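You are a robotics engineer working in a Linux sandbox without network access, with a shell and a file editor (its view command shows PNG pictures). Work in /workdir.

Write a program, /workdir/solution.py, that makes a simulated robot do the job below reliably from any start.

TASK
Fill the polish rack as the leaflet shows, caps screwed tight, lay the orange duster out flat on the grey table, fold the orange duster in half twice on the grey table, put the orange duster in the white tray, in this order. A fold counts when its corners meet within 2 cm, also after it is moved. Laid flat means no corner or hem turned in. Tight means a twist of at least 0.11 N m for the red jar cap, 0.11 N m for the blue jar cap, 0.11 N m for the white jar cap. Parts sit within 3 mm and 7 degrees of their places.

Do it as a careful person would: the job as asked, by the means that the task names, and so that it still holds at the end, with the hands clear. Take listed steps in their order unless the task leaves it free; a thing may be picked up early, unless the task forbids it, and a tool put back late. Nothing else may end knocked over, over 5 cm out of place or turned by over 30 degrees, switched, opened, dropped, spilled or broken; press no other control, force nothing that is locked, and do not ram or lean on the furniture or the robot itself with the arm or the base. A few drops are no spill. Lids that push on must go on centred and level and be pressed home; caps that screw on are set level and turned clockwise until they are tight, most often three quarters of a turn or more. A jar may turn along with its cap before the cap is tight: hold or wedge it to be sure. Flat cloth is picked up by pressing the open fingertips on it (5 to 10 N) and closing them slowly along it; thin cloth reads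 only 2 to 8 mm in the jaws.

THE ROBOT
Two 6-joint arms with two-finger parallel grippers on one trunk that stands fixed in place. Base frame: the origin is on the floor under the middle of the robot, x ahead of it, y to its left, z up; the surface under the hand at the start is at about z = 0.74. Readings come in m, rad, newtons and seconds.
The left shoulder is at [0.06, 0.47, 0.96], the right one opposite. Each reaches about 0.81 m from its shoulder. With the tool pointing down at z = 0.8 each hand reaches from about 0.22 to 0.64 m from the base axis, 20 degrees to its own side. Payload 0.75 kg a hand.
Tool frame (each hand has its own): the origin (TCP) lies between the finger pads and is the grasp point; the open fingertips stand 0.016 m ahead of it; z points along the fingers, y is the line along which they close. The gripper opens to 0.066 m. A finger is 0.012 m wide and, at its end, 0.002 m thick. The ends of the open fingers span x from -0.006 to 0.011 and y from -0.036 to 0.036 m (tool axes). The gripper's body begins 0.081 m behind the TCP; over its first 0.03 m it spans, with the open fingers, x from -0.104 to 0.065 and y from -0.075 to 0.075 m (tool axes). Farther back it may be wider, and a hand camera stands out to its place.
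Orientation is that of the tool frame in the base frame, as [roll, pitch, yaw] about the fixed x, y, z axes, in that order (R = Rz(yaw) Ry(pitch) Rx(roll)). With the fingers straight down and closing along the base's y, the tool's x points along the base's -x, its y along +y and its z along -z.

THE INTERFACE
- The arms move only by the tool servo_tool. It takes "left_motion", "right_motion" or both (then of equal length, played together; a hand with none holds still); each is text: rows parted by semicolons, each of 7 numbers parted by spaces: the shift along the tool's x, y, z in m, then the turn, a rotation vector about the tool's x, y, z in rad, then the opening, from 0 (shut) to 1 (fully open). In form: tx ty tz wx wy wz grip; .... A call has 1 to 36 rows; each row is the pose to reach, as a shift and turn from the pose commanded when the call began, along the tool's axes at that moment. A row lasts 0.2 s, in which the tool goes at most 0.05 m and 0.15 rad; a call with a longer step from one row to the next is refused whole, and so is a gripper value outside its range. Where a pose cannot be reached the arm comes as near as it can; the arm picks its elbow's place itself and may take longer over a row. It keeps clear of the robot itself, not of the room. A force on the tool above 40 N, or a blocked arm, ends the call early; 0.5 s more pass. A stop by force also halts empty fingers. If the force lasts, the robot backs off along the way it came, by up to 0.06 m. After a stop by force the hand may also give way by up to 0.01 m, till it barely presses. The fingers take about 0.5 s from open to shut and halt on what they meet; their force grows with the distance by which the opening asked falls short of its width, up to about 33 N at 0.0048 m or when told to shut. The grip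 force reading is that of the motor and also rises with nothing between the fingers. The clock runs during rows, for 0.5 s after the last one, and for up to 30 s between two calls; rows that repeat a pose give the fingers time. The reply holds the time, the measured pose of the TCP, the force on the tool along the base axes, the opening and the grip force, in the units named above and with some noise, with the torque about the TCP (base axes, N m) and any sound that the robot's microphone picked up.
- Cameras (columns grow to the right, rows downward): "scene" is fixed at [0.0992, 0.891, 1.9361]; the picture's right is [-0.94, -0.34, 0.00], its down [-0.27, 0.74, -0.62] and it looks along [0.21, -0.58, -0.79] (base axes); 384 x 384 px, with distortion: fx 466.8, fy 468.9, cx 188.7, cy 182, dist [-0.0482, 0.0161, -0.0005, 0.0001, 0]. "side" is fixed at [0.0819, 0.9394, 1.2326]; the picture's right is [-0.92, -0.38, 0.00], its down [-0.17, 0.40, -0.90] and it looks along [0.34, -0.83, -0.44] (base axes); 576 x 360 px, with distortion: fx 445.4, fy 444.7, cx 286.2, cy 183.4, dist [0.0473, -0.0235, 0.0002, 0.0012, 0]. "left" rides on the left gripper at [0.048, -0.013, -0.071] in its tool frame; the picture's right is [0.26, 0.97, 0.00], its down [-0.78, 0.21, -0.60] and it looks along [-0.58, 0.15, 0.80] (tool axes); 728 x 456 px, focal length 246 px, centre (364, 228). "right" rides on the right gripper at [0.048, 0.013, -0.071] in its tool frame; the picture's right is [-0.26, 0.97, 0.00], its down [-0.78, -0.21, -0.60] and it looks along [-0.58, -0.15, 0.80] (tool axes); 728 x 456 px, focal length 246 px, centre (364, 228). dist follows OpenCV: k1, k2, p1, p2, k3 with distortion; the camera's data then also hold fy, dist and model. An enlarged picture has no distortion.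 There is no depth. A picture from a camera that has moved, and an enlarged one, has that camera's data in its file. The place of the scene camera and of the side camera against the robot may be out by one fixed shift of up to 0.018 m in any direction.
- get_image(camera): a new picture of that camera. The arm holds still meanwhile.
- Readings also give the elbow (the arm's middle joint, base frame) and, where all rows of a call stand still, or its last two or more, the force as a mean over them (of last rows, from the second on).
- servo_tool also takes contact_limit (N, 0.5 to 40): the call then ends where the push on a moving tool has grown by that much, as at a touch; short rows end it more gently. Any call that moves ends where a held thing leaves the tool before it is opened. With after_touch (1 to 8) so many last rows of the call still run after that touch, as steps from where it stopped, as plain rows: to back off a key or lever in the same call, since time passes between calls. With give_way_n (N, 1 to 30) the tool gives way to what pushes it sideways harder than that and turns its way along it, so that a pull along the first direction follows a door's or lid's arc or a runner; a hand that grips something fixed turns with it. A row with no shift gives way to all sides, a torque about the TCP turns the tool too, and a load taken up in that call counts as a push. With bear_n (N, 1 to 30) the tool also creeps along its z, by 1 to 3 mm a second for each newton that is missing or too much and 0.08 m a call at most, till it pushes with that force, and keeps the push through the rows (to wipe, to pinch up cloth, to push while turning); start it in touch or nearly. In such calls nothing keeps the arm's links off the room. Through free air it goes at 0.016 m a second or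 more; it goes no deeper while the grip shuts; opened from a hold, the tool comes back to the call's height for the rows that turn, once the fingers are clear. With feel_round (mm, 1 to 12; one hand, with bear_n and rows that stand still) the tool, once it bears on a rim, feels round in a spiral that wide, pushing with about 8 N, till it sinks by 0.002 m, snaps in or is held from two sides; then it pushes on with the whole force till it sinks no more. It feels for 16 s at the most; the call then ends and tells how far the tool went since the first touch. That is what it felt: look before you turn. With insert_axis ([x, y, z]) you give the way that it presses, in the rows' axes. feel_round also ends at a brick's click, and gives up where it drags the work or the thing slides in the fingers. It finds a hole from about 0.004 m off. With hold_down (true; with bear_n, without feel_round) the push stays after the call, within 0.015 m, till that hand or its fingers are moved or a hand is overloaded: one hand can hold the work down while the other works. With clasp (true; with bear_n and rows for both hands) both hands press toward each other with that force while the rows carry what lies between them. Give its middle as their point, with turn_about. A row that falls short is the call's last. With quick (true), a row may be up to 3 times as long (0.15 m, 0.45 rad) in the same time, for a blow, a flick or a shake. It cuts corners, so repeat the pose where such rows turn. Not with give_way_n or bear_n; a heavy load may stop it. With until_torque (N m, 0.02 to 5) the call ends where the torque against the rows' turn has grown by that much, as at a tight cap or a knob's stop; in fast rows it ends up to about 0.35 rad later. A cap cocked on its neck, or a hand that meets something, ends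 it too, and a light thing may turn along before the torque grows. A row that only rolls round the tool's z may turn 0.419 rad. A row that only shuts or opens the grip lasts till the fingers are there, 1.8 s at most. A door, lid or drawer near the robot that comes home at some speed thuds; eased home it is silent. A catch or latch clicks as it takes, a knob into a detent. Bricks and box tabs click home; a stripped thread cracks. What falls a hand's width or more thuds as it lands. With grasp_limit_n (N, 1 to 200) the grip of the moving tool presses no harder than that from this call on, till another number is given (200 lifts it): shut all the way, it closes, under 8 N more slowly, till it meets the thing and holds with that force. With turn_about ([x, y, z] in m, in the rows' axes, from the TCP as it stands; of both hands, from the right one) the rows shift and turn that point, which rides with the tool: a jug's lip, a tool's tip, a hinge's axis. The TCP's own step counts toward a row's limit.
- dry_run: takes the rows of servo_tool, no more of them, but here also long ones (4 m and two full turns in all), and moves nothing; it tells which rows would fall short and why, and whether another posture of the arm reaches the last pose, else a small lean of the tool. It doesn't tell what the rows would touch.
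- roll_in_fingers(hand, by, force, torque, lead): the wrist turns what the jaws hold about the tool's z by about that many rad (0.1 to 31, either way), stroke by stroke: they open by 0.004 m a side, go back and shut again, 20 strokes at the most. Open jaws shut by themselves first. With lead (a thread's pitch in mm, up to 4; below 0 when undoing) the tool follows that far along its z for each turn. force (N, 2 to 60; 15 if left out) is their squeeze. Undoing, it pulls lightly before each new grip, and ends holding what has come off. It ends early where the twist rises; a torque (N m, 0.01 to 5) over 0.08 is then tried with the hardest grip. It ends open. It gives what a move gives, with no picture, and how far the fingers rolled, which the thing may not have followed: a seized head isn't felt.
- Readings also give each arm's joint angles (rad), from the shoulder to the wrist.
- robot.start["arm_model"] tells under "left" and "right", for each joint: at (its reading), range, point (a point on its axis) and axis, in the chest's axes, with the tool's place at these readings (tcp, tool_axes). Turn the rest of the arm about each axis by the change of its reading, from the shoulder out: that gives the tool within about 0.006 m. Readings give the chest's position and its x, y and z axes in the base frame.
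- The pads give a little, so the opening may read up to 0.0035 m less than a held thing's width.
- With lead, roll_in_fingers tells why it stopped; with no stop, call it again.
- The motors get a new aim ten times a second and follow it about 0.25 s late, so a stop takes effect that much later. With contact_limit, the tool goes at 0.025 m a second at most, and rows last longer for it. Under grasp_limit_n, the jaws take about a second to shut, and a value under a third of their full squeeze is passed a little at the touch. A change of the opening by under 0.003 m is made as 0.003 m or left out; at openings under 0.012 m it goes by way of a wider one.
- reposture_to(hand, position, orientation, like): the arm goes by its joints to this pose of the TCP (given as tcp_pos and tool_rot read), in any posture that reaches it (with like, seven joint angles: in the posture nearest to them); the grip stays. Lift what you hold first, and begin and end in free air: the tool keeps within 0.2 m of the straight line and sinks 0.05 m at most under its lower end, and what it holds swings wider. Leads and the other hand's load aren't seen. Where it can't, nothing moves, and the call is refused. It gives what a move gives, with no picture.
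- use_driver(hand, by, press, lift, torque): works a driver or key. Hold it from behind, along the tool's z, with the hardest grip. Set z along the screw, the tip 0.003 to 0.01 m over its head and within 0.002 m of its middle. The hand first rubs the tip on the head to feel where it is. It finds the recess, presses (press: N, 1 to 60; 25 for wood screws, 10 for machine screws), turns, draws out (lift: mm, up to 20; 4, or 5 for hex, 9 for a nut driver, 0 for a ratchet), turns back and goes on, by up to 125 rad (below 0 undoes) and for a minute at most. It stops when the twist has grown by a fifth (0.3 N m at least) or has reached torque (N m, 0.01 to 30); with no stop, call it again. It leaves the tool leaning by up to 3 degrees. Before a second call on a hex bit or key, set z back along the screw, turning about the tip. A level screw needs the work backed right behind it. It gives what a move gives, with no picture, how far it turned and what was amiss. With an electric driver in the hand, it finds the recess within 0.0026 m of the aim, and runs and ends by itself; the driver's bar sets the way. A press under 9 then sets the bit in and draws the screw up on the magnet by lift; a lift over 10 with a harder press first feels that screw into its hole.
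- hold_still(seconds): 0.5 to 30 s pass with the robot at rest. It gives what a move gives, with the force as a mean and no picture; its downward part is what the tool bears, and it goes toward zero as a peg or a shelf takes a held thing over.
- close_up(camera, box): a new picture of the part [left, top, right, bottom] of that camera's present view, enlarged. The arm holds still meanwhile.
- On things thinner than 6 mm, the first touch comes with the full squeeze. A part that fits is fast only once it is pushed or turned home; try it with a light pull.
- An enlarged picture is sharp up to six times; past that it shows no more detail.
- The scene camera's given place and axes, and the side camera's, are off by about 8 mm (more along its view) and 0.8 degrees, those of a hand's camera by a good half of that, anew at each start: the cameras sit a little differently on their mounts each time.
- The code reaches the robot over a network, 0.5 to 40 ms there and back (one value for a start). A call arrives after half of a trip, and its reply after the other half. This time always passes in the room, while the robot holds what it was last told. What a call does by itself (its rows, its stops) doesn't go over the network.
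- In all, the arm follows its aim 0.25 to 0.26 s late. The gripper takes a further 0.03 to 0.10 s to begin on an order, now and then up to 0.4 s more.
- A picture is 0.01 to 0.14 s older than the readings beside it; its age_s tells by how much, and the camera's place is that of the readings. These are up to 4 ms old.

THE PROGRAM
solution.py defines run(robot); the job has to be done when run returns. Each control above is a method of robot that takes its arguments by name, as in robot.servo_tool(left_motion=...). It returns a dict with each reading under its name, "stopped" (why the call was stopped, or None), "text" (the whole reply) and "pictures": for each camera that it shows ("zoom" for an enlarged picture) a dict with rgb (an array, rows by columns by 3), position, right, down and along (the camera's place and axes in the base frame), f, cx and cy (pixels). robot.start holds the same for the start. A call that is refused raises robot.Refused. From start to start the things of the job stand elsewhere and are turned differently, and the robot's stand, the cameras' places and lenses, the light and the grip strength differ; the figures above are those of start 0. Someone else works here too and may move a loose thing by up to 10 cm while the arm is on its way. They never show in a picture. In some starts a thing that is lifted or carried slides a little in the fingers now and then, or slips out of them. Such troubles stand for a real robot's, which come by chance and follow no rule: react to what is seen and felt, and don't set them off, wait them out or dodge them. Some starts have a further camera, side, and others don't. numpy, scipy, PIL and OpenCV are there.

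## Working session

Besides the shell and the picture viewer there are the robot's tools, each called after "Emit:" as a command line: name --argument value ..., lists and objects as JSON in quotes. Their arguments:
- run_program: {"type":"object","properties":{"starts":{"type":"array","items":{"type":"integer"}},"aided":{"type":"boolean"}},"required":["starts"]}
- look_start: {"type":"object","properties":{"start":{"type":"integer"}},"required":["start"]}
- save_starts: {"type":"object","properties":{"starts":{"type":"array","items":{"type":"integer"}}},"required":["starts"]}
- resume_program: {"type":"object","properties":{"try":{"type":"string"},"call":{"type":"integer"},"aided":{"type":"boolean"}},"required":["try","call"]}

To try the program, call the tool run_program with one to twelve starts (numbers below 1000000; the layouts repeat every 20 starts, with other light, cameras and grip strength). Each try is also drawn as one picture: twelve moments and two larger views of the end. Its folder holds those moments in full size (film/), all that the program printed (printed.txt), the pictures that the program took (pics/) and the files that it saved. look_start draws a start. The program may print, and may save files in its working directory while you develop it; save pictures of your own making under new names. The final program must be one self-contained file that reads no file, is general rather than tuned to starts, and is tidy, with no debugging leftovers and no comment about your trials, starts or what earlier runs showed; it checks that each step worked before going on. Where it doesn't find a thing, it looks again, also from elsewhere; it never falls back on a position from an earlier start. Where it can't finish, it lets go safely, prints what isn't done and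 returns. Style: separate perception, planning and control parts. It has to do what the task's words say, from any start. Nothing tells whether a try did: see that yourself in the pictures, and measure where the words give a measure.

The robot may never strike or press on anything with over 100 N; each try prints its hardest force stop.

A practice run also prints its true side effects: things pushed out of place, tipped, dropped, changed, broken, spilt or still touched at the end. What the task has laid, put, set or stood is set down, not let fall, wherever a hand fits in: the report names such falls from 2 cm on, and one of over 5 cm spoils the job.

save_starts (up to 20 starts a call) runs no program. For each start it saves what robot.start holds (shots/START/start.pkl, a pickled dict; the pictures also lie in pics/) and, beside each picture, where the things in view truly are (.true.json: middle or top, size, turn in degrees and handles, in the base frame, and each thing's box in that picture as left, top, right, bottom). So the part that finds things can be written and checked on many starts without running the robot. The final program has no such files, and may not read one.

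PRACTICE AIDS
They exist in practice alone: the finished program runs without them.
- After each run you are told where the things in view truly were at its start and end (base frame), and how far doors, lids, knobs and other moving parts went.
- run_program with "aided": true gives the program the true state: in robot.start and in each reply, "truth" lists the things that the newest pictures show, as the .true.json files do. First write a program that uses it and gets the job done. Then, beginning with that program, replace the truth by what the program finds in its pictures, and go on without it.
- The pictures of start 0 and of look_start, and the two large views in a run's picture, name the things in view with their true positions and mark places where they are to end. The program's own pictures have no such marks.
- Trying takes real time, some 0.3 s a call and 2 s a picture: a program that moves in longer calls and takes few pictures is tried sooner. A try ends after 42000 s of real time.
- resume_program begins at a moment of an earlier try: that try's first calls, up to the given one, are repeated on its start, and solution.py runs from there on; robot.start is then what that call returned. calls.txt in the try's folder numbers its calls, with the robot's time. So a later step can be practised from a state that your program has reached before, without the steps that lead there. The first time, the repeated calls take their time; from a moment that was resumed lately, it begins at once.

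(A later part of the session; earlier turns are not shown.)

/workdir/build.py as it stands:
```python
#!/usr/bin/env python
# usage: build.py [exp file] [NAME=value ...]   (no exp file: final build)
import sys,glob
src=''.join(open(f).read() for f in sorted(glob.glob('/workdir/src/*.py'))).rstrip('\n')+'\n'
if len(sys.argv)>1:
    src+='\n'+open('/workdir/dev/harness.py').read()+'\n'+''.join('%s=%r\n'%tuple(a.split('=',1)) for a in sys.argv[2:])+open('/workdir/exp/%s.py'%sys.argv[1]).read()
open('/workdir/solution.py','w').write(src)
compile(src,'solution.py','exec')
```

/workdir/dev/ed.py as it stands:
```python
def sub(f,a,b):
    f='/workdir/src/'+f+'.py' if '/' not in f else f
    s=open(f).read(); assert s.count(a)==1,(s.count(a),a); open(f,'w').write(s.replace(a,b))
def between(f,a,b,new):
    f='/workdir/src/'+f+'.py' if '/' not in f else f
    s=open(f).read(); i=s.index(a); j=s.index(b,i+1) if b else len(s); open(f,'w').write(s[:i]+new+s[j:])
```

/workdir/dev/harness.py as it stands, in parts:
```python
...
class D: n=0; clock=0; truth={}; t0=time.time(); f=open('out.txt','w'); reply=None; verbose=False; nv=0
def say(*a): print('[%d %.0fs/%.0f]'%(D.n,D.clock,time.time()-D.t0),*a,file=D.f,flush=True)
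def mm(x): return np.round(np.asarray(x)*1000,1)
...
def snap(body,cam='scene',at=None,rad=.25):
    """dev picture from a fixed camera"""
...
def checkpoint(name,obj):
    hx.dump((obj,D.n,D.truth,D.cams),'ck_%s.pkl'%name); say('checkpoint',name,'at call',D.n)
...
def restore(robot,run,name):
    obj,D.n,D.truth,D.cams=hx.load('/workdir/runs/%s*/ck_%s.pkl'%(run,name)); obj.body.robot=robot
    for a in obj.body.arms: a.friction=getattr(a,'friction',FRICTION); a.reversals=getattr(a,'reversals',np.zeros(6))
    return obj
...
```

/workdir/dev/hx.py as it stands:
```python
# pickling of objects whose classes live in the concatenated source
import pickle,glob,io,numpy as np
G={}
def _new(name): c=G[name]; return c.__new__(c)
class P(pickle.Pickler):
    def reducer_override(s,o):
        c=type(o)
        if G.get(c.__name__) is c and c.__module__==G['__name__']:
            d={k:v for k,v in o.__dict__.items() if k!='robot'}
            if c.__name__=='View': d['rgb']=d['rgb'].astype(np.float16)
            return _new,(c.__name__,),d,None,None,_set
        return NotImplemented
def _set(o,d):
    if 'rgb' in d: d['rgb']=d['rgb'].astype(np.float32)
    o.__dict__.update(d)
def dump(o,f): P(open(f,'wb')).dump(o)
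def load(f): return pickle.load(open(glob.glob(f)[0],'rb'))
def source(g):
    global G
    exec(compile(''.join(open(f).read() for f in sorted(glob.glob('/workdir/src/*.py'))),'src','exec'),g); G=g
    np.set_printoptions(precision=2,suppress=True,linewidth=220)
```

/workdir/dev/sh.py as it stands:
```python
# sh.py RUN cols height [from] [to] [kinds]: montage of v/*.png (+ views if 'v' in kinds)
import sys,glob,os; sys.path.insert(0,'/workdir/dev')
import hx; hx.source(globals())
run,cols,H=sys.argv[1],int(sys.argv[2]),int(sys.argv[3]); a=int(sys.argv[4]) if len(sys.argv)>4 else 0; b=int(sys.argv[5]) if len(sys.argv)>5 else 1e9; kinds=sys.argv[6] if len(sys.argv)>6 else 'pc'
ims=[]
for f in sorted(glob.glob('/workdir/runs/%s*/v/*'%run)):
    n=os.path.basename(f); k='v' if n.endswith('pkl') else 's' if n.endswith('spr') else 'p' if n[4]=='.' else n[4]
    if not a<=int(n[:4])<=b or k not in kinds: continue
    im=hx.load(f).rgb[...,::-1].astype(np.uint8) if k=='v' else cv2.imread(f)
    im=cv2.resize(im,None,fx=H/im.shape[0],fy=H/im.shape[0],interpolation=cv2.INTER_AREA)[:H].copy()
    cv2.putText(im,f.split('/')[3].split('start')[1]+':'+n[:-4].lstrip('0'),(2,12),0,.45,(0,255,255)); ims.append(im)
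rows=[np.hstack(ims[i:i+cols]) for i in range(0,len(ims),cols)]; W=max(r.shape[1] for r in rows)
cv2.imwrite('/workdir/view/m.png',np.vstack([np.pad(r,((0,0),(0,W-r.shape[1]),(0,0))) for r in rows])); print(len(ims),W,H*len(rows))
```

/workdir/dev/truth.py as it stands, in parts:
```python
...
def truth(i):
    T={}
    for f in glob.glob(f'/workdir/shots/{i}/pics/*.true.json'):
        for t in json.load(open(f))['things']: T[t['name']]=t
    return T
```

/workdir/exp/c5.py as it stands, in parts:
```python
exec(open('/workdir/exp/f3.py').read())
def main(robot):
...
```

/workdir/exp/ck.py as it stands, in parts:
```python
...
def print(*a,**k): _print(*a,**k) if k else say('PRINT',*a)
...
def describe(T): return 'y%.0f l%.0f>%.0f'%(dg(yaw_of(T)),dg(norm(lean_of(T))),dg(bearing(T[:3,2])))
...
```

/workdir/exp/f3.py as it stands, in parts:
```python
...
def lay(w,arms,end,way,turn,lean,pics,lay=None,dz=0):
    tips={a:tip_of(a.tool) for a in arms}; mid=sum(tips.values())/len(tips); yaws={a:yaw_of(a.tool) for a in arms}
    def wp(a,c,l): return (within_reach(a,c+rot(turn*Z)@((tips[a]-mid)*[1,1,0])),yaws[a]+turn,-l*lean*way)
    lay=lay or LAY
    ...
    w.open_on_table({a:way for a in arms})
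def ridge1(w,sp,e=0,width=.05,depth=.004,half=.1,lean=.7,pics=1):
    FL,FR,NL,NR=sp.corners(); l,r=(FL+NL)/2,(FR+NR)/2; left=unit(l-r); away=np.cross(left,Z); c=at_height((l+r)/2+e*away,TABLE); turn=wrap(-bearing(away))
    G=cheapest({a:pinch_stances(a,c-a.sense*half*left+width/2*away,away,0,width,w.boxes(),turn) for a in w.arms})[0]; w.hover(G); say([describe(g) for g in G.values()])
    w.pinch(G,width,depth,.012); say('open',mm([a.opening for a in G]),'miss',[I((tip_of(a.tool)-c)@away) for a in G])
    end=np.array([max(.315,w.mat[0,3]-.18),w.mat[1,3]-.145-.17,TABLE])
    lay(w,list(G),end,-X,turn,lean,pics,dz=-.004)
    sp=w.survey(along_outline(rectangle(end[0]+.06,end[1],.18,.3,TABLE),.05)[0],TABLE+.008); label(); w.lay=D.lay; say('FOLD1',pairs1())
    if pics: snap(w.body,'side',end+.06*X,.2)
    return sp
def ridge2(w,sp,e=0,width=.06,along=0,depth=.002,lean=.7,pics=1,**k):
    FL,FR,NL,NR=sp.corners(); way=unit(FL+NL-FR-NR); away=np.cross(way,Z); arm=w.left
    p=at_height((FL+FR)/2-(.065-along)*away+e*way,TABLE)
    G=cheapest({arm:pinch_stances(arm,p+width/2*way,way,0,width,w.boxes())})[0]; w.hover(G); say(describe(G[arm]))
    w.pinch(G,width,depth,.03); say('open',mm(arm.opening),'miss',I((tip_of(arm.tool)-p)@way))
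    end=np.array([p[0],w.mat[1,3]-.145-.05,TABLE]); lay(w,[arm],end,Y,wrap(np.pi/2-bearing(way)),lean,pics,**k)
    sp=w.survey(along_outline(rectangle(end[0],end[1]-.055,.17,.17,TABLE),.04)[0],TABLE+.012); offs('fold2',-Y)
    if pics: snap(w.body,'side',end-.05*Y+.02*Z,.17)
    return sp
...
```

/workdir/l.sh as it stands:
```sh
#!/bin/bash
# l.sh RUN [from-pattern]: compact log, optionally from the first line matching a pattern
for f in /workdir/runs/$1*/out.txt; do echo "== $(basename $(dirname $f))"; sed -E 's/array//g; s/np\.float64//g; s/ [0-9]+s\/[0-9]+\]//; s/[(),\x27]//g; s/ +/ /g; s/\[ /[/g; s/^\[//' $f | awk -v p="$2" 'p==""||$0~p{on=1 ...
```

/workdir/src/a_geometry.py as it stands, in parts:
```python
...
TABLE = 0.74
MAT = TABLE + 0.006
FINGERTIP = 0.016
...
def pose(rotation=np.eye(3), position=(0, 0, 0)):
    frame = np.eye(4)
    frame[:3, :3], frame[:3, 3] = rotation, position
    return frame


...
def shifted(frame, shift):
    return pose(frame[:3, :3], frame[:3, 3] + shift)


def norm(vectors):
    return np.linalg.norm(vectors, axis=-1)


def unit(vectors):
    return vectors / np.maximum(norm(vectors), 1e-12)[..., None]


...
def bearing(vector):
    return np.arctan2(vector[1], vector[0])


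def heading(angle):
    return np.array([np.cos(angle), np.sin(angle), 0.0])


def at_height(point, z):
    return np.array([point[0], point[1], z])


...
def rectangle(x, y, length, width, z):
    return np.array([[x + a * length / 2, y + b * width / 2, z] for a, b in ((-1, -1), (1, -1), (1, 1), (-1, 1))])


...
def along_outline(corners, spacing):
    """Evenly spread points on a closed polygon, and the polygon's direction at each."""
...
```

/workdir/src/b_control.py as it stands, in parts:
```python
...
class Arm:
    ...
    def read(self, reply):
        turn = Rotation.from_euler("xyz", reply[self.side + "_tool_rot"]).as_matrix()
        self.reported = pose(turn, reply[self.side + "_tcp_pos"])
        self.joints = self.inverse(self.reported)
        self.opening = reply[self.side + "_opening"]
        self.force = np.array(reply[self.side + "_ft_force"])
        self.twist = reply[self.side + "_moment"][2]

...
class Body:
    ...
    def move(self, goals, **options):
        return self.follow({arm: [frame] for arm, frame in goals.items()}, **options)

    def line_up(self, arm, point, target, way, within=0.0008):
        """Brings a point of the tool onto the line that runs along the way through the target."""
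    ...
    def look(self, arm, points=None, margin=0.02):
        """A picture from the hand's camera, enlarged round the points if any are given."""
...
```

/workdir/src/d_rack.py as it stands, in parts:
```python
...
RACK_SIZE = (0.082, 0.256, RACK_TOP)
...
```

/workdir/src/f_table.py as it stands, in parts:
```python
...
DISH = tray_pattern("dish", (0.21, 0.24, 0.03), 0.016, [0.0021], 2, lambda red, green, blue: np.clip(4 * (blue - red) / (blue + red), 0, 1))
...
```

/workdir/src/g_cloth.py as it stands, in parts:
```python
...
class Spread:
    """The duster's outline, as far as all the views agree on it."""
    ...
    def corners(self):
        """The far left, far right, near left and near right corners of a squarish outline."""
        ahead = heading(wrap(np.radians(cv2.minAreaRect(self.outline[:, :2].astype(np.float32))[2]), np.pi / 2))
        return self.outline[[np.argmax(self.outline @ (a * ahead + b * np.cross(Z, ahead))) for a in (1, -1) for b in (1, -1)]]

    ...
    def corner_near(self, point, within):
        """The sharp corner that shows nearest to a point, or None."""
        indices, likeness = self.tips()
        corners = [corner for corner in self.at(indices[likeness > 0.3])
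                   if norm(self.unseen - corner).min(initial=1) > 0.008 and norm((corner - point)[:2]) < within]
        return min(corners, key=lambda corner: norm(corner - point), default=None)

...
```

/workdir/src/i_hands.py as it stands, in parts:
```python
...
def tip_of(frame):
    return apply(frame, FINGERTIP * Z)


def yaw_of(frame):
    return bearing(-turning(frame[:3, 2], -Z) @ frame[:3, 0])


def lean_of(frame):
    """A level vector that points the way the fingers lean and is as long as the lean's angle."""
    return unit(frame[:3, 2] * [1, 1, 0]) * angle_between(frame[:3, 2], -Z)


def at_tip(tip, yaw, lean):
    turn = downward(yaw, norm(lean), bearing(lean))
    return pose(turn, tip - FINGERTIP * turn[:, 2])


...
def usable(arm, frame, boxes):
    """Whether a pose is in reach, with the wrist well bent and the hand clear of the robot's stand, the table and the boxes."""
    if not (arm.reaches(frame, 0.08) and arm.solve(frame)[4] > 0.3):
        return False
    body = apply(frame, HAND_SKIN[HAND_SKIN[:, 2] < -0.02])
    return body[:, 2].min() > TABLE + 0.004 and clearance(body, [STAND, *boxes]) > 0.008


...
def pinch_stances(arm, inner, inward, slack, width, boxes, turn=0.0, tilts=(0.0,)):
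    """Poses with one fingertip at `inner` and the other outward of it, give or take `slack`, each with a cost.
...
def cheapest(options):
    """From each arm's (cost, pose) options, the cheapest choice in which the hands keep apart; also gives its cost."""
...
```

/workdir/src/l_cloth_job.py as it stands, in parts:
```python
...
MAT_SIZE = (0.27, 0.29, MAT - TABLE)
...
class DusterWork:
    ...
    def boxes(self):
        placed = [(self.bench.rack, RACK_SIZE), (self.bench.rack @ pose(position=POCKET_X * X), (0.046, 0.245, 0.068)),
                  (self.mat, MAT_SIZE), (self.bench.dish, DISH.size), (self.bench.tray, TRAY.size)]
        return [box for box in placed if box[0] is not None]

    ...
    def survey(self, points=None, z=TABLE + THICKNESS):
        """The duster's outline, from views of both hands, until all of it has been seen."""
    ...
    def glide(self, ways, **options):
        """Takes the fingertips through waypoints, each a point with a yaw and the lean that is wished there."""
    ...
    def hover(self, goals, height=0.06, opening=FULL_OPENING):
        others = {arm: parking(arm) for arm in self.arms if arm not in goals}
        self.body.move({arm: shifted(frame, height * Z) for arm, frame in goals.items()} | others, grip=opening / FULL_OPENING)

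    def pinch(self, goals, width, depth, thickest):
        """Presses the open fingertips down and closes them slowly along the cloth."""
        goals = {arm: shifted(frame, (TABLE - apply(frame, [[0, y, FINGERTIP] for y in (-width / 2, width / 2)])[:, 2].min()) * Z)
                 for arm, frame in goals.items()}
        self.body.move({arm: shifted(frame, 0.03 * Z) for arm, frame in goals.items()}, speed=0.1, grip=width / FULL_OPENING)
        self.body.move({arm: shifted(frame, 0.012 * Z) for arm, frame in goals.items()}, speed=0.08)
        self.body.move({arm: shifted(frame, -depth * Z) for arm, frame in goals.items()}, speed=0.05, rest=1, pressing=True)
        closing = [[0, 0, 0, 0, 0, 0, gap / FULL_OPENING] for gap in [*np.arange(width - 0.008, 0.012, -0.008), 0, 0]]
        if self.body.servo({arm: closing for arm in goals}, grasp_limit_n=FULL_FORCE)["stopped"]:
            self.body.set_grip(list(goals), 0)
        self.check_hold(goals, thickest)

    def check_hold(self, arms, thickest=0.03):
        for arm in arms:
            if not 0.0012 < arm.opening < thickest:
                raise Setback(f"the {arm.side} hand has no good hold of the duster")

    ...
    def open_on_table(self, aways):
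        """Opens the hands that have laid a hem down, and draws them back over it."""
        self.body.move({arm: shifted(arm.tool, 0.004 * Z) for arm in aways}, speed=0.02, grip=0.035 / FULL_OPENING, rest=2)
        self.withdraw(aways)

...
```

View /workdir/view/m.png

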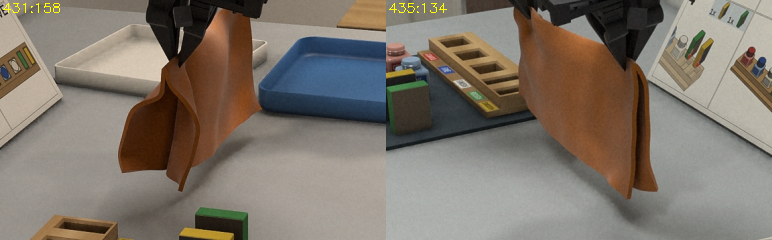

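```bash
cd /workdir && cat > /tmp/e.py <<'E'
exec(open('dev/ed.py').read())
sub('exp/f3.py',"yaws[a]+turn,-l*lean*way)","yaws[a]+turn,-l*lean*way+(len(arms)>1)*.3*a.sense*Y)")
sub('exp/f3.py',"width=.05,depth=.004,half=.1,","width=.042,depth=.004,half=.105,")
sub('src/l_cloth_job.py','''speed=0.08)
        self.body.move({arm: shifted(frame, -depth * Z)''','''speed=0.08, rest=1)
        for arm, frame in goals.items():
            self.body.line_up(arm, FINGERTIP * Z, tip_of(frame), -Z, 0.0015)
        D.miss = [I(tip_of(arm.tool) - tip_of(frame)) for arm, frame in goals.items()]
        self.body.move({arm: shifted(frame, -depth * Z)''')
sub('exp/f3.py',"'miss',[I(","'miss',D.miss,[I(")
sub('exp/f3.py',"'miss',I(","'miss',D.miss,I(")
E
python /tmp/e.py; ./build.py c5
```

```text
(no output)
```

Emit:
resume_program --try "047_start431" --call 150 --aided true

```text
start 431: the program ran to its end; ended at 460 s after 36 calls; force stops 0; side effects: wash tub was pushed out of place; picture: runs/053_start431/film.png
truly, at the start (base frame, m): coarse compound jar middle [0.485, 0.348, 0.773], turned -90.0 degrees; fine compound jar middle [0.485, 0.286, 0.773], turned -90.0 degrees; finish compound jar middle [0.356, 0.437, 0.77], turned 83.0 degrees; rough sanding block middle [0.45, 0.193, 0.774], turned -90.0 degrees; smooth sanding block middle [0.45, 0.239, 0.774], turned -90.0 degrees; red jar cap middle [0.415, 0.286, 0.753], turned 90.0 degrees; blue jar cap middle [0.415, 0.41, 0.753], turned 90.0 degrees; white jar cap middle [0.415, 0.348, 0.753], turned 90.0 degrees; orange duster middle [0.405, -0.29, 0.764], its own corners [[0.418, -0.272, 0.747], [0.478, -0.351, 0.75], [0.454, -0.255, 0.789], [0.313, -0.179, 0.782]], 32% lying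 open; grey table top [0.648, -0.005, 0.74], turned -90.0 degrees; linen tray top [0.695, -0.361, 0.744], turned -99.0 degrees; blue dish middle [0.432, -0.297, 0.755], turned -90.0 degrees; hard rubber board middle [0.51, 0.305, 0.743], turned -90.0 degrees; beech polish rack middle [0.58, 0.305, 0.759], turned -90.0 degrees; white tray middle [0.695, -0.361, 0.752], turned -99.0 degrees
truly, at the end (base frame, m): coarse compound jar middle [0.485, 0.348, 0.773], turned -90.0 degrees; fine compound jar middle [0.485, 0.286, 0.773], turned -90.0 degrees; finish compound jar middle [0.356, 0.437, 0.77], turned 83.0 degrees; rough sanding block middle [0.45, 0.193, 0.774], turned -90.0 degrees; smooth sanding block middle [0.45, 0.239, 0.774], turned -90.0 degrees; red jar cap middle [0.415, 0.286, 0.753], turned 90.0 degrees; blue jar cap middle [0.415, 0.41, 0.753], turned 90.0 degrees; white jar cap middle [0.415, 0.348, 0.753], turned 90.0 degrees; orange duster middle [0.382, 0.053, 0.753], its own corners [[0.428, -0.023, 0.743], [0.429, 0.006, 0.743], [0.463, -0.012, 0.758], [0.441, -0.025, 0.746]], 30% lying open; grey table top [0.648, -0.005, 0.74], turned -90.0 degrees; linen tray top [0.695, -0.361, 0.744], turned -99.0 degrees; hard rubber board middle [0.51, 0.305, 0.743], turned -90.0 degrees; beech polish rack middle [0.58, 0.305, 0.759], turned -90.0 degrees; blue dish middle [0.431, -0.355, 0.755], turned -91.0 degrees
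```

Emit:
resume_program --try "047_start435" --call 126 --aided true

```text
start 435: the program ran to its end; ended at 350 s after 37 calls; force stops 0; side effects: none; picture: runs/054_start435/film.png
truly, at the start (base frame, m): coarse compound jar middle [0.435, 0.298, 0.773], turned -90.0 degrees; fine compound jar middle [0.435, 0.236, 0.773], turned -90.0 degrees; finish compound jar middle [0.362, 0.421, 0.77], turned -20.0 degrees; rough sanding block middle [0.4, 0.143, 0.774], turned -90.0 degrees; smooth sanding block middle [0.4, 0.189, 0.774], turned -90.0 degrees; red jar cap middle [0.365, 0.236, 0.753], turned 90.0 degrees; blue jar cap middle [0.317, 0.35, 0.751], turned -76.0 degrees; white jar cap middle [0.365, 0.298, 0.753], turned 90.0 degrees; orange duster middle [0.369, -0.401, 0.764], its own corners [[0.383, -0.384, 0.747], [0.437, -0.467, 0.75], [0.42, -0.37, 0.789], [0.285, -0.284, 0.782]], 31% lying open; grey table top [0.598, -0.055, 0.74], turned -90.0 degrees; linen tray top [0.653, -0.422, 0.744], turned -98.0 degrees; hard rubber board middle [0.46, 0.255, 0.743], turned -90.0 degrees; beech polish rack middle [0.53, 0.255, 0.759], turned -90.0 degrees; blue dish middle [0.396, -0.41, 0.755], turned -94.0 degrees
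truly, at the end (base frame, m): coarse compound jar middle [0.435, 0.298, 0.773], turned -90.0 degrees; fine compound jar middle [0.435, 0.236, 0.773], turned -90.0 degrees; finish compound jar middle [0.362, 0.421, 0.77], turned -20.0 degrees; rough sanding block middle [0.402, 0.167, 0.769], turned -91.0 degrees; smooth sanding block middle [0.4, 0.204, 0.774], turned -91.0 degrees; red jar cap middle [0.365, 0.236, 0.753], turned 90.0 degrees; blue jar cap middle [0.317, 0.35, 0.751], turned -77.0 degrees; white jar cap middle [0.365, 0.298, 0.753], turned 90.0 degrees; orange duster middle [0.354, 0.007, 0.754], its own corners [[0.364, -0.089, 0.743], [0.379, -0.061, 0.743], [0.403, -0.075, 0.768], [0.362, -0.091, 0.75]], 29% lying open; grey table top [0.598, -0.055, 0.74], turned -90.0 degrees; linen tray top [0.653, -0.422, 0.744], turned -98.0 degrees; hard rubber board middle [0.46, 0.255, 0.743], turned -90.0 degrees; blue dish middle [0.396, -0.41, 0.755], turned -94.0 degrees; beech polish rack middle [0.53, 0.255, 0.759], turned -90.0 degrees
```

```bash
cd /workdir; for r in 053 054; do ./l.sh $r | cut -c1-200; done; python dev/sh.py '05[34]' 4 240 0 999 p
```

```text
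== 053_start431
151 [y-96 l12>-96 y84 l17>84]
156 open [5.5 7. ] miss [[0 0 11] [-1 0 14]] [4 4]
162 end [y-90 l29>-25 [321 90 756] 4.7 y90 l19>65 [322 -115 757] 3.9]
168 survey v2 a0.49 [116 129 270 271] at [1 36] z [3 12 1 0] 0.49
168 FOLD1 [[8 -1 2] [7 1 12]]
169 checkpoint f1 at call 169
170 y-2 l0>0
175 open 9.0 miss [[0 -1 11]] -4
179 end [y0 l41>-90 [375 101 763] 8.2]
185 survey v2 a0.29 [126 136 138 140] at [2 92] z [15 15 0 0] 0.3
185 OFFS fold2 out [13 11 -18] near [22 35 34] z [15 3 0 0] max 41 top 0.781
186 checkpoint f2 at call 186
== 054_start435
127 [y-93 l17>-93 y87 l12>87]
132 open [5.3 7.4] miss [[0 1 12] [-1 0 10]] [3 5]
138 end [y-90 l27>-38 [313 41 754] 5.0 y90 l19>67 [315 -162 757] 3.7]
144 survey v2 a0.50 [125 130 272 268] at [41 36] z [5 17 0 1] 0.5
144 FOLD1 [[5 -2 5] [5 -3 16]]
145 checkpoint f1 at call 145
146 y0 l29>0
152 open 8.4 miss [[0 -1 13]] -5
156 end [y0 l43>-89 [371 42 786] 7.7]
162 survey v2 a0.28 [131 146 124 135] at [21 129] z [25 25 0 7] 0.29
162 OFFS fold2 out [16 14 -14] near [41 39 24] z [25 7 0 0] max 48 top 0.787
163 checkpoint f2 at call 163
8 1544 480
```

View /workdir/view/m.png

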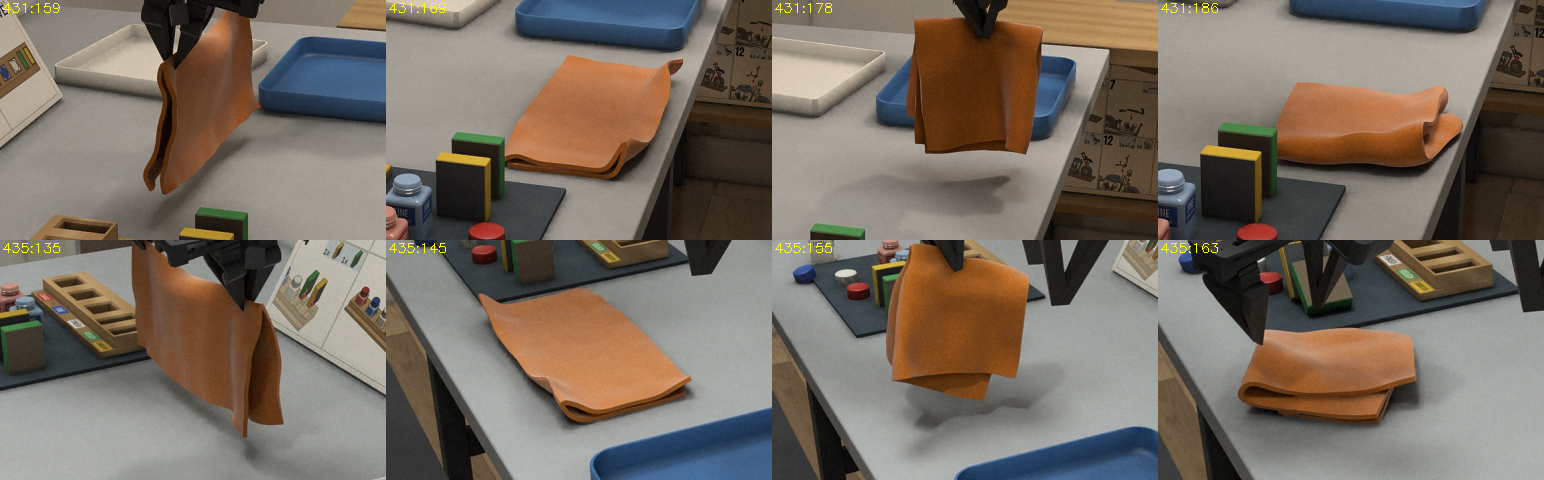

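```bash
cd /workdir
cat > exp/f4.py <<'E'
exec(open('/workdir/exp/f3.py').read())
def offs(tag,out):
    C=C4(); C=C[D.order]; d=C-C[0]; t=D.truth['orange duster']; side=np.cross(Z,out); side=side*np.sign(side@(C.mean(0)-t['centre']))
    say('OFFS',tag,'out',I(d@out)[1:],'side',I(d@side)[1:],'z',I(C[:,2]-.743),'MAX',I(norm(C[:,None]-C).max()),I(norm((C[:,None]-C)[...,:2]).max()),'top',t['top_z'])
def edge_point(sp,q,inward):
    t=np.cross(Z,inward); P=sp.outline; P=P[(np.abs((P-q)@t)<.006)&(norm((P-q)[:,:2])<.035)]; return P.mean(0)
def classic(w,sp,arm,from_left,along=.04,inner=.025,width=.036,tilt=.28,lean=.9,short=.026,H=.1,endz=.022,pics=1):
    FL,FR,NL,NR=sp.corners(); (S,S2),(T,T2)=((FL,NL),(FR,NR)) if from_left else ((FR,NR),(FL,NL))
    u=unit(T+T2-S-S2); e=np.cross(Z,u); e*=np.sign(e@(S2-S)); rt,rb,lb,lt=w.lay; D.order=[rb,rt,lt,lb] if from_left else [lb,lt,rt,rb]; w.order=D.order
    q=at_height(edge_point(sp,S+along*e,u),TABLE)
    G=cheapest({arm:pinch_stances(arm,q+inner*u,u,0,width,w.boxes(),0,(tilt,tilt/2,0))})[0]; w.hover(G); say(describe(G[arm])); c0=C4()
    w.pinch(G,width,.004,.008); p0=tip_of(arm.tool); yaw=yaw_of(arm.tool); l0=lean_of(arm.tool); say('open',mm(arm.opening))
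    def way(ss):
        p1=at_height(T+along*e-short*u,TABLE+endz)
        return {arm:[(p0+(p1-p0)*s+H*(2*np.sqrt(s*(1-s)) if s>.5 else np.sin(np.pi*s))*Z,yaw,(1-s)*l0-s*lean*u) for s in ss]}
    w.glide(way([.05,.15,.3,.45,.6]),speed=.12); w.check_hold([arm]); T0=T
    for ss in ([.7],[.8],[.9,.96]):
        if T is T0:
            c=Spread([w.body.look(arm,[T],.06)],TABLE+.007).corner_near(T-.012*u,.03); say('corner',c is not None and I(c-T),'true',I(C4()[D.order[1]]-c0[D.order[1]]))
            if c is not None: T=c
        w.glide(way(ss),speed=.1)
    if T is T0: T=T-.014*u
    w.glide(way([1]),speed=.06)
    if pics: snap(w.body,'side',T-.05*u+.05*e,.17)
    w.open_on_table({arm:u}); sp=w.survey(along_outline(rectangle(*(T-.065*u+.06*e)[:2],.17,.17,TABLE),.04)[0],TABLE+.012); offs('fold2',u)
    if pics: snap(w.body,'side',T-.05*u+.05*e,.15)
    return sp
def take(w,sp,tilt,width,inner,along=.035,depth=.004,pics=1):
    arm=w.right; FL,FR,NL,NR=sp.corners(); away=unit(FR+FL-NR-NL); inward=np.cross(Z,away); q=edge_point(sp,FR-along*away,inward)
    G=cheapest({arm:pinch_stances(arm,at_height(q+(inner+width/2*(1-np.cos(tilt)))*inward,TABLE+.01),inward,0,width,w.boxes(),0,(tilt,))})[0]; w.hover(G)
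    w.pinch(G,width,depth,.03); yaw=yaw_of(arm.tool); p=at_height(tip_of(arm.tool),TABLE); o=arm.opening
    if pics: snap(w.body,'side',p+.05*inward+.02*Z,.15)
    w.glide({arm:[(p+d*inward+z*Z,yaw,l*inward) for d,z,l in((.005,.04,tilt),(.03,.1,tilt),(.07,.17,.2))]},speed=.1); say(describe(G[arm]),'open',mm([o,arm.opening])); w.check_hold([arm])
    if pics: snap(w.body,'side',p+.05*inward+.1*Z,.15)
    return p,inward,yaw
def put(w,p,inward,yaw,lean,pics=1,tag='put'):
    arm=w.right
    w.glide({arm:[(p+.14*inward+.17*Z,yaw,.2*inward)]})
    w.glide({arm:[(p+d*inward+z*Z,yaw,l*inward) for d,z,l in((.13,.14,.3),(.085,.11,.45),(.045,.075,lean),(.015,.045,lean),(0,.02,lean))]},speed=.08)
    w.open_on_table({arm:-inward}); sp=w.survey(along_outline(rectangle(*(p+.055*inward-.03*X)[:2],.17,.17,TABLE),.04)[0],p[2]+.012); offs(tag,-inward)
    if pics: snap(w.body,'side',p+.05*inward+.02*Z,.15)
    return sp
E
cat > exp/c6.py <<'E'
exec(open('/workdir/exp/f4.py').read())
def main(robot):
    w=restore(robot,'053_start431','f1')
    w.sp=classic(w,w.sp,w.left,True); checkpoint('f2',w)
    w.sp=put(w,*take(w,w.sp,.45,.05,.032),.8)
    w.sp=put(w,*take(w,w.sp,.45,.05,.032,pics=0),.8,pics=0)
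E
./build.py c6
```

```text
(no output)
```

Emit:
resume_program --try "053_start431" --call 169 --aided true

```text
start 431: the program ran to its end; ended at 445 s after 10 calls; force stops 0; side effects: wash tub was pushed out of place; duster is still touched; picture: runs/055_start431/film.png
truly, at the start (base frame, m): coarse compound jar middle [0.485, 0.348, 0.773], turned -90.0 degrees; fine compound jar middle [0.485, 0.286, 0.773], turned -90.0 degrees; finish compound jar middle [0.356, 0.437, 0.77], turned 83.0 degrees; rough sanding block middle [0.45, 0.193, 0.774], turned -90.0 degrees; smooth sanding block middle [0.45, 0.239, 0.774], turned -90.0 degrees; red jar cap middle [0.415, 0.286, 0.753], turned 90.0 degrees; blue jar cap middle [0.415, 0.41, 0.753], turned 90.0 degrees; white jar cap middle [0.415, 0.348, 0.753], turned 90.0 degrees; orange duster middle [0.405, -0.29, 0.764], its own corners [[0.418, -0.272, 0.747], [0.478, -0.351, 0.75], [0.454, -0.255, 0.789], [0.313, -0.179, 0.782]], 32% lying open; grey table top [0.648, -0.005, 0.74], turned -90.0 degrees; linen tray top [0.695, -0.361, 0.744], turned -99.0 degrees; blue dish middle [0.432, -0.297, 0.755], turned -90.0 degrees; hard rubber board middle [0.51, 0.305, 0.743], turned -90.0 degrees; beech polish rack middle [0.58, 0.305, 0.759], turned -90.0 degrees; white tray middle [0.695, -0.361, 0.752], turned -99.0 degrees
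truly, at the end (base frame, m): coarse compound jar middle [0.485, 0.348, 0.773], turned -90.0 degrees; fine compound jar middle [0.485, 0.286, 0.773], turned -90.0 degrees; finish compound jar middle [0.356, 0.437, 0.77], turned 83.0 degrees; rough sanding block middle [0.45, 0.193, 0.774], turned -90.0 degrees; smooth sanding block middle [0.45, 0.239, 0.774], turned -90.0 degrees; red jar cap middle [0.415, 0.286, 0.753], turned 90.0 degrees; blue jar cap middle [0.415, 0.41, 0.753], turned 90.0 degrees; white jar cap middle [0.415, 0.348, 0.753], turned 90.0 degrees; orange duster middle [0.392, -0.083, 0.762], its own corners [[0.445, -0.099, 0.825], [0.444, -0.099, 0.835], [0.448, -0.146, 0.755], [0.44, -0.147, 0.743]], 24% lying open; grey table top [0.648, -0.005, 0.74], turned -90.0 degrees; linen tray top [0.695, -0.361, 0.744], turned -99.0 degrees; blue dish middle [0.431, -0.355, 0.755], turned -91.0 degrees; white tray middle [0.695, -0.361, 0.752], turned -99.0 degrees; hard rubber board middle [0.51, 0.305, 0.743], turned -90.0 degrees
```

```bash
cd /workdir; for r in 055; do ./l.sh $r | grep -v survey | cut -c1-200; done; python dev/sh.py '055' 3 300 0 999 p
```

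```text
== 055_start431
170 y-2 l16>-92
174 open 7.0
176 corner [5 -1 -1] true [2 5 0]
179 EXC Setbackthe left hand cannot reach [0.4 -0.1 0.8] [main 2104 classic 23 glide 1816 stances 1312]Traceback (most recent call last):
  File "/workdir/dev/sh.py", line 12, in <module>
    rows=[np.hstack(ims[i:i+cols]) for i in range(0,len(ims),cols)]; W=max(r.shape[1] for r in rows)
                                                                       ~~~^^^^^^^^^^^^^^^^^^^^^^^^^^
ValueError: max() iterable argument is empty
```

View /workdir/view/m.png

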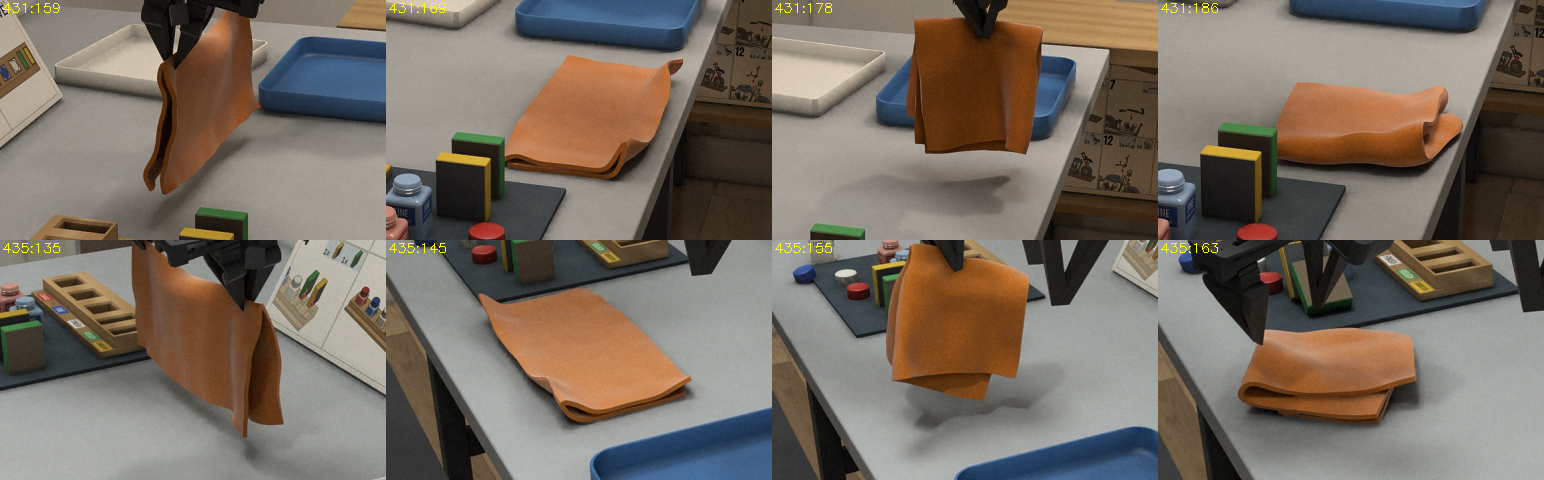

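```bash
cd /workdir && cat > dev/t20.py <<'E'
import sys; sys.path.insert(0,'/workdir/dev'); import hx; hx.source(globals())
w=hx.load('/workdir/runs/053_start431/ck_f1.pkl')[0]; L,R=w.arms
for a in w.arms: a.errors=a.errors*0
def best(arm,tip,d,top,boxes,lat=(0,.2,-.2,.4,-.4)):
    for l in np.arange(top,-.45,-.1):
        for s in lat:
            for h in(-np.pi/2,np.pi/2):
                if usable(arm,at_tip(tip,bearing(d)+h,l*d+s*np.cross(Z,d)),boxes): return round(l,1)
    return -1
for name,edge,mat in(('A',.26,.21),('B',.26,.11),('C',.31,.16),('D',.26,.31)):
    boxes=[(pose(position=[edge+.21,mat+.145,TABLE]),MAT_SIZE),(pose(position=[edge+.28,mat+.145,MAT]),(RACK_SIZE[0],RACK_SIZE[1],.068)),(pose(position=[edge+.13,mat-.37-.12,TABLE]),DISH.size)]
    for psi in(-90,-60,-45,-30,-15,0,15,30,45):
        a=heading(np.radians(psi)); l=np.cross(Z,a); out={}   # a: spine->hems ; l: leftward
        ex,ey=.0675*abs(a[0])+.135*abs(l[0]),.0675*abs(a[1])+.135*abs(l[1])
        for cx in edge+.02+ex+np.array([0,.03]):
          for cy in np.linspace(mat-.35+ey,mat-.02-ey,4):
            c=np.array([cx,cy,TABLE+.01])+.025*a
            for arm in w.arms:
              for s in(1,-1):
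                u=s*l; t=best(arm,c-.125*u,u,.3,boxes)
                if t<.15: continue
                e=best(arm,c+.11*u+.01*Z,-u,.9,boxes); k=best(R,c+.125*u,-u,.5,boxes)
                key=arm.side[0]+'<>'[s<0]; out[key]=max(out.get(key,(-9,)),(round(t+e+min(k,.5)*2-1,1),t,e,k,round(cx-edge,2),round(cy-mat,2)))
        print(name,psi,' '.join('%s%s'%(k,tuple(float(x) for x in v[1:])) for k,v in out.items() if v[0]>.5).replace(', ',' '))
E
python dev/t20.py
```

```text
A -90 
A -60 l>(0.3 0.7 0.5 0.17 -0.15)
A -45 l>(0.3 0.4 0.5 0.16 -0.18)
A -30 
A -15 
A 0 
A 15 
A 30 
A 45 
B -90 
B -60 
B -45 
B -30 
B -15 
B 0 
B 15 
B 30 r<(0.3 0.5 0.4 0.15 -0.2) r>(0.3 0.9 0.5 0.15 -0.18)
B 45 r<(0.3 0.8 0.5 0.19 -0.21) r>(0.3 0.8 0.5 0.16 -0.16)
C -90 
C -60 
C -45 
C -30 
C -15 
C 0 
C 15 
C 30 
C 45 r>(0.3 0.5 0.4 0.16 -0.21)
D -90 
D -60 l>(0.3 0.9 0.5 0.2 -0.15)
D -45 l>(0.3 0.8 0.5 0.19 -0.16)
D -30 l>(0.2 0.7 0.5 0.15 -0.17)
D -15 l>(0.3 0.5 0.4 0.15 -0.17)
D 0 l>(0.3 0.4 0.5 0.12 -0.16)
D 15 
D 30 
D 45 
```

```bash
cd /workdir
grep -h -i -E "offs|layers|gaps|fold2|tray|rel " runs/02[2-9]*/out.txt runs/030*/out.txt | cut -c1-230 | tail -30
```

```text
[130 0s/49] OFFSETS along [ 0.  10.2 28.7  0.1] across [ 0.   3.6 15.8  2. ] z [ 0. 22.  6.  6.] spread 32.8
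[146 271s/110] OFFSETS along [ 0.  16.2 36.2 15.8] across [ 0.  -4.  17.8  0.2] z [ 0. 26.  9. 12.] spread 40.3
[130 0s/0] OFFSETS along [ 0.  10.2 28.7  0.1] across [ 0.   3.6 15.8  2. ] z [ 0. 22.  6.  6.] spread 32.8
[146 273s/82] OFFSETS along [  0.  -79.9 -53.2  -1.9] across [  0.  -10.6   3.9  -0.7] z [ 0. 11. 10. 13.] spread 80.6
[130 0s/0] OFFSETS along [ 0.  10.2 28.7  0.1] across [ 0.   3.6 15.8  2. ] z [ 0. 22.  6.  6.] spread 32.8
[149 272s/67] OFFSETS along [ 0.   1.6 18.6 11.7] across [ 0.  -1.6  7.5  3. ] z [ 0. 23. 11.  4.] spread 20.0
[130 245s/109] OFFSETS along [ 0.  -7.4 12.1  9.5] across [ 0.   6.8 10.8  4.1] z [ 0. 22. 11.  1.] spread 19.9
[130 0s/97] OFFSETS along [ 0. -8. 11.  9.] across [ 0.  6. 12.  5.] z [ 0. 22. 11.  1.] spread 19.9
[138 258s/112] OFFSETS along [ 0. -8.  9.  9.] across [ 0.  6. 14.  6.] z [ 0. 21. 11.  1.] spread 18.8
[145 265s/125] OFFSETS along [ 0. -8.  9.  8.] across [ 0.  4. 14.  7.] z [ 0. 22. 11.  1.] spread 19.7
[152 271s/136] OFFSETS along [ 0. -8.  8.  8.] across [ 0.  3. 15.  7.] z [ 0. 22. 11.  1.] spread 20.0
```

```bash
cd /workdir
cat >> exp/f4.py <<'E'
def take2(w,sp,tilt=.5,width=.06,inset=.016,depth=.002,along=0,pics=1):
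    arm=w.right; FL,FR,NL,NR=sp.corners(); left=unit(FL+NL-FR-NR); inward=np.cross(left,Z); q=edge_point(sp,(NL+NR)/2+along*left,inward); D.out=-left*np.sign(1)
    G=cheapest({arm:pinch_stances(arm,at_height(q+(inset+width/2)*inward,TABLE+.02),inward,0,width,w.boxes(),0,(tilt,tilt-.1,tilt-.2))})[0]; w.hover(G)
    w.pinch(G,width,depth,.03); yaw=yaw_of(arm.tool); p=at_height(tip_of(arm.tool),TABLE); o=arm.opening
    if pics: snap(w.body,'side',p+.05*inward+.02*Z,.15)
    w.glide({arm:[(p+d*inward+z*Z,yaw,l*inward) for d,z,l in((.005,.045,tilt),(.03,.1,tilt),(.07,.17,.2))]},speed=.1,rest=2); say(describe(G[arm]),'open',mm([o,arm.opening])); w.check_hold([arm])
    if pics: snap(w.body,'side',p+.07*inward+.1*Z,.15)
    return p,inward,yaw
def put2(w,p,inward,yaw,lean=.7,pics=1,tag='put'):
    arm=w.right; yaw-=bearing(inward); inward=X; p=at_height([.33,p[1]],TABLE)
    w.glide({arm:[(p+.18*inward+.16*Z,yaw,.3*inward)]})
    w.glide({arm:[(p+d*inward+z*Z,yaw,l*lean*inward) for d,z,l in((.15,.13,.5),(.11,.105,.65),(.07,.08,.8),(.035,.052,1),(0,.026,1))]},speed=.1)
    w.open_on_table({arm:-inward}); sp=w.survey(along_outline(rectangle(*(p+.055*inward)[:2],.17,.17,TABLE),.04)[0],p[2]+.012); offs(tag,D.out)
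    if pics: snap(w.body,'side',p+.05*inward+.02*Z,.15)
    return sp
E
cat > exp/c6.py <<'E'
exec(open('/workdir/exp/f4.py').read())
def main(robot):
    w=restore(robot,'053_start431','f1')
    w.sp=classic(w,w.sp,w.left,True,lean=.2); checkpoint('f2',w)
    w.sp=put2(w,*take2(w,w.sp)); checkpoint('k1',w)
    w.sp=put2(w,*take2(w,w.sp,pics=0),pics=0)
E
./build.py c6
```

```text
(no output)
```

Emit:
resume_program --try "053_start431" --call 169 --aided true

```text
start 431: the program ran to its end; ended at 524 s after 51 calls; force stops 0; side effects: wash tub was pushed out of place; picture: runs/056_start431/film.png
truly, at the start (base frame, m): coarse compound jar middle [0.485, 0.348, 0.773], turned -90.0 degrees; fine compound jar middle [0.485, 0.286, 0.773], turned -90.0 degrees; finish compound jar middle [0.356, 0.437, 0.77], turned 83.0 degrees; rough sanding block middle [0.45, 0.193, 0.774], turned -90.0 degrees; smooth sanding block middle [0.45, 0.239, 0.774], turned -90.0 degrees; red jar cap middle [0.415, 0.286, 0.753], turned 90.0 degrees; blue jar cap middle [0.415, 0.41, 0.753], turned 90.0 degrees; white jar cap middle [0.415, 0.348, 0.753], turned 90.0 degrees; orange duster middle [0.405, -0.29, 0.764], its own corners [[0.418, -0.272, 0.747], [0.478, -0.351, 0.75], [0.454, -0.255, 0.789], [0.313, -0.179, 0.782]], 32% lying open; grey table top [0.648, -0.005, 0.74], turned -90.0 degrees; linen tray top [0.695, -0.361, 0.744], turned -99.0 degrees; blue dish middle [0.432, -0.297, 0.755], turned -90.0 degrees; hard rubber board middle [0.51, 0.305, 0.743], turned -90.0 degrees; beech polish rack middle [0.58, 0.305, 0.759], turned -90.0 degrees; white tray middle [0.695, -0.361, 0.752], turned -99.0 degrees
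truly, at the end (base frame, m): coarse compound jar middle [0.485, 0.348, 0.773], turned -90.0 degrees; fine compound jar middle [0.485, 0.286, 0.773], turned -90.0 degrees; finish compound jar middle [0.356, 0.437, 0.77], turned 83.0 degrees; rough sanding block middle [0.45, 0.193, 0.774], turned -90.0 degrees; smooth sanding block middle [0.45, 0.239, 0.774], turned -90.0 degrees; red jar cap middle [0.415, 0.286, 0.753], turned 90.0 degrees; blue jar cap middle [0.415, 0.41, 0.753], turned 90.0 degrees; white jar cap middle [0.415, 0.348, 0.753], turned 90.0 degrees; orange duster middle [0.393, -0.093, 0.753], its own corners [[0.45, -0.163, 0.758], [0.475, -0.167, 0.75], [0.453, -0.15, 0.743], [0.449, -0.137, 0.743]], 30% lying open; grey table top [0.648, -0.005, 0.74], turned -90.0 degrees; linen tray top [0.695, -0.361, 0.744], turned -99.0 degrees; blue dish middle [0.431, -0.355, 0.755], turned -91.0 degrees; hard rubber board middle [0.51, 0.305, 0.743], turned -90.0 degrees; beech polish rack middle [0.58, 0.305, 0.759], turned -90.0 degrees
```

```bash
cd /workdir; for r in 056; do ./l.sh $r | grep -v survey | cut -c1-200; done; python dev/sh.py '056' 3 300 0 999 p
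```

```text
== 056_start431
170 y-2 l16>-92
174 open 6.6
176 corner [5 2 -1] true [3 5 0]
181 end [y-2 l31>-53 [405 -125 766] 3.9]
187 OFFS fold2 out [-1 26 5] side [7 23 19] z [0 3 8 16] MAX 36 35 top 0.769
188 checkpoint f2 at call 188
196 y97 l29>7 open [9. 8.2]
199 end [y88 l36>0 [333 -101 768] 8.2]
205 OFFS put out [14 39 27] side [-3 11 -2] z [0 0 7 13] MAX 41 40 top 0.77
206 checkpoint k1 at call 206
212 y84 l29>-6 open [9. 7.8]
214 end [y90 l36>1 [335 -97 767] 7.8]
220 OFFS put out [12 27 26] side [5 29 4] z [0 0 7 15] MAX 40 40 top 0.776
5 1449 600
```

View /workdir/view/m.png

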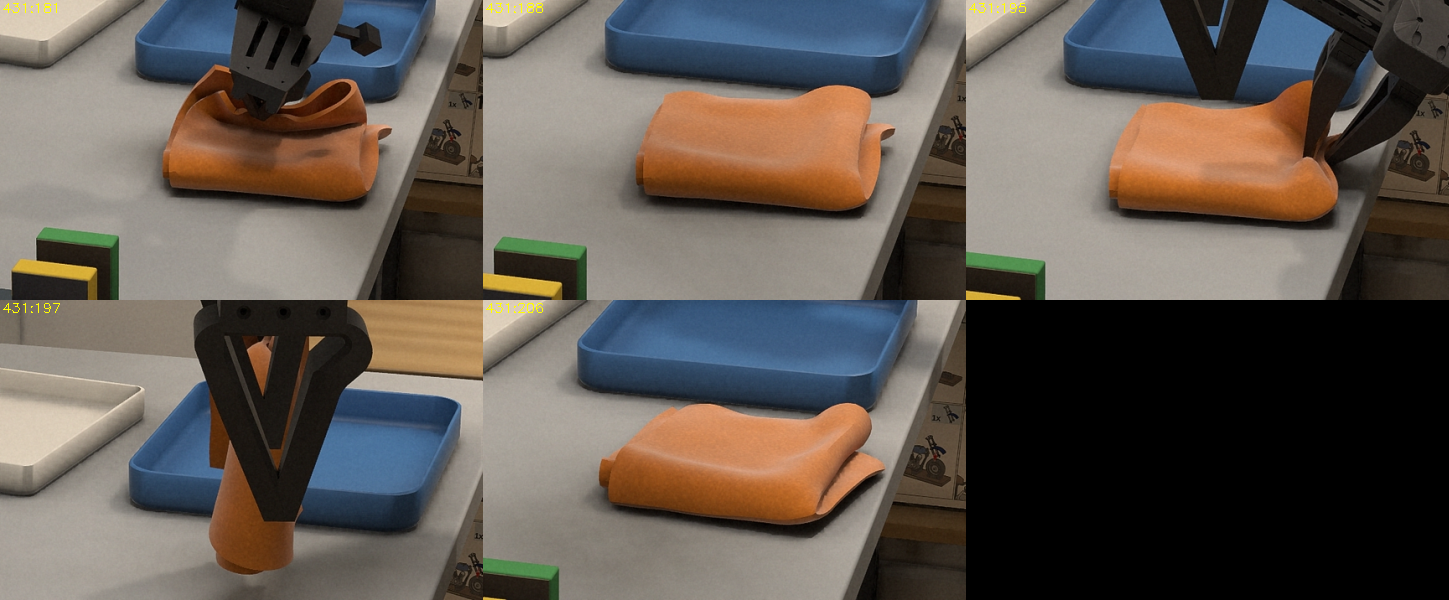

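```bash
cd /workdir && cat > exp/c6.py <<'E'
exec(open('/workdir/exp/f4.py').read())
def main(robot):
    w=restore(robot,'056_start431','f2'); D.order=w.order; w.bench.dish=shifted(w.bench.dish,-.005*Y)
    w.sp=put(w,*take(w,w.sp,.45,.056,.036),.75); checkpoint('k1',w)
    w.sp=put(w,*take(w,w.sp,.45,.056,.036,pics=0),.75,pics=0)
E
./build.py c6
```

```text
(no output)
```

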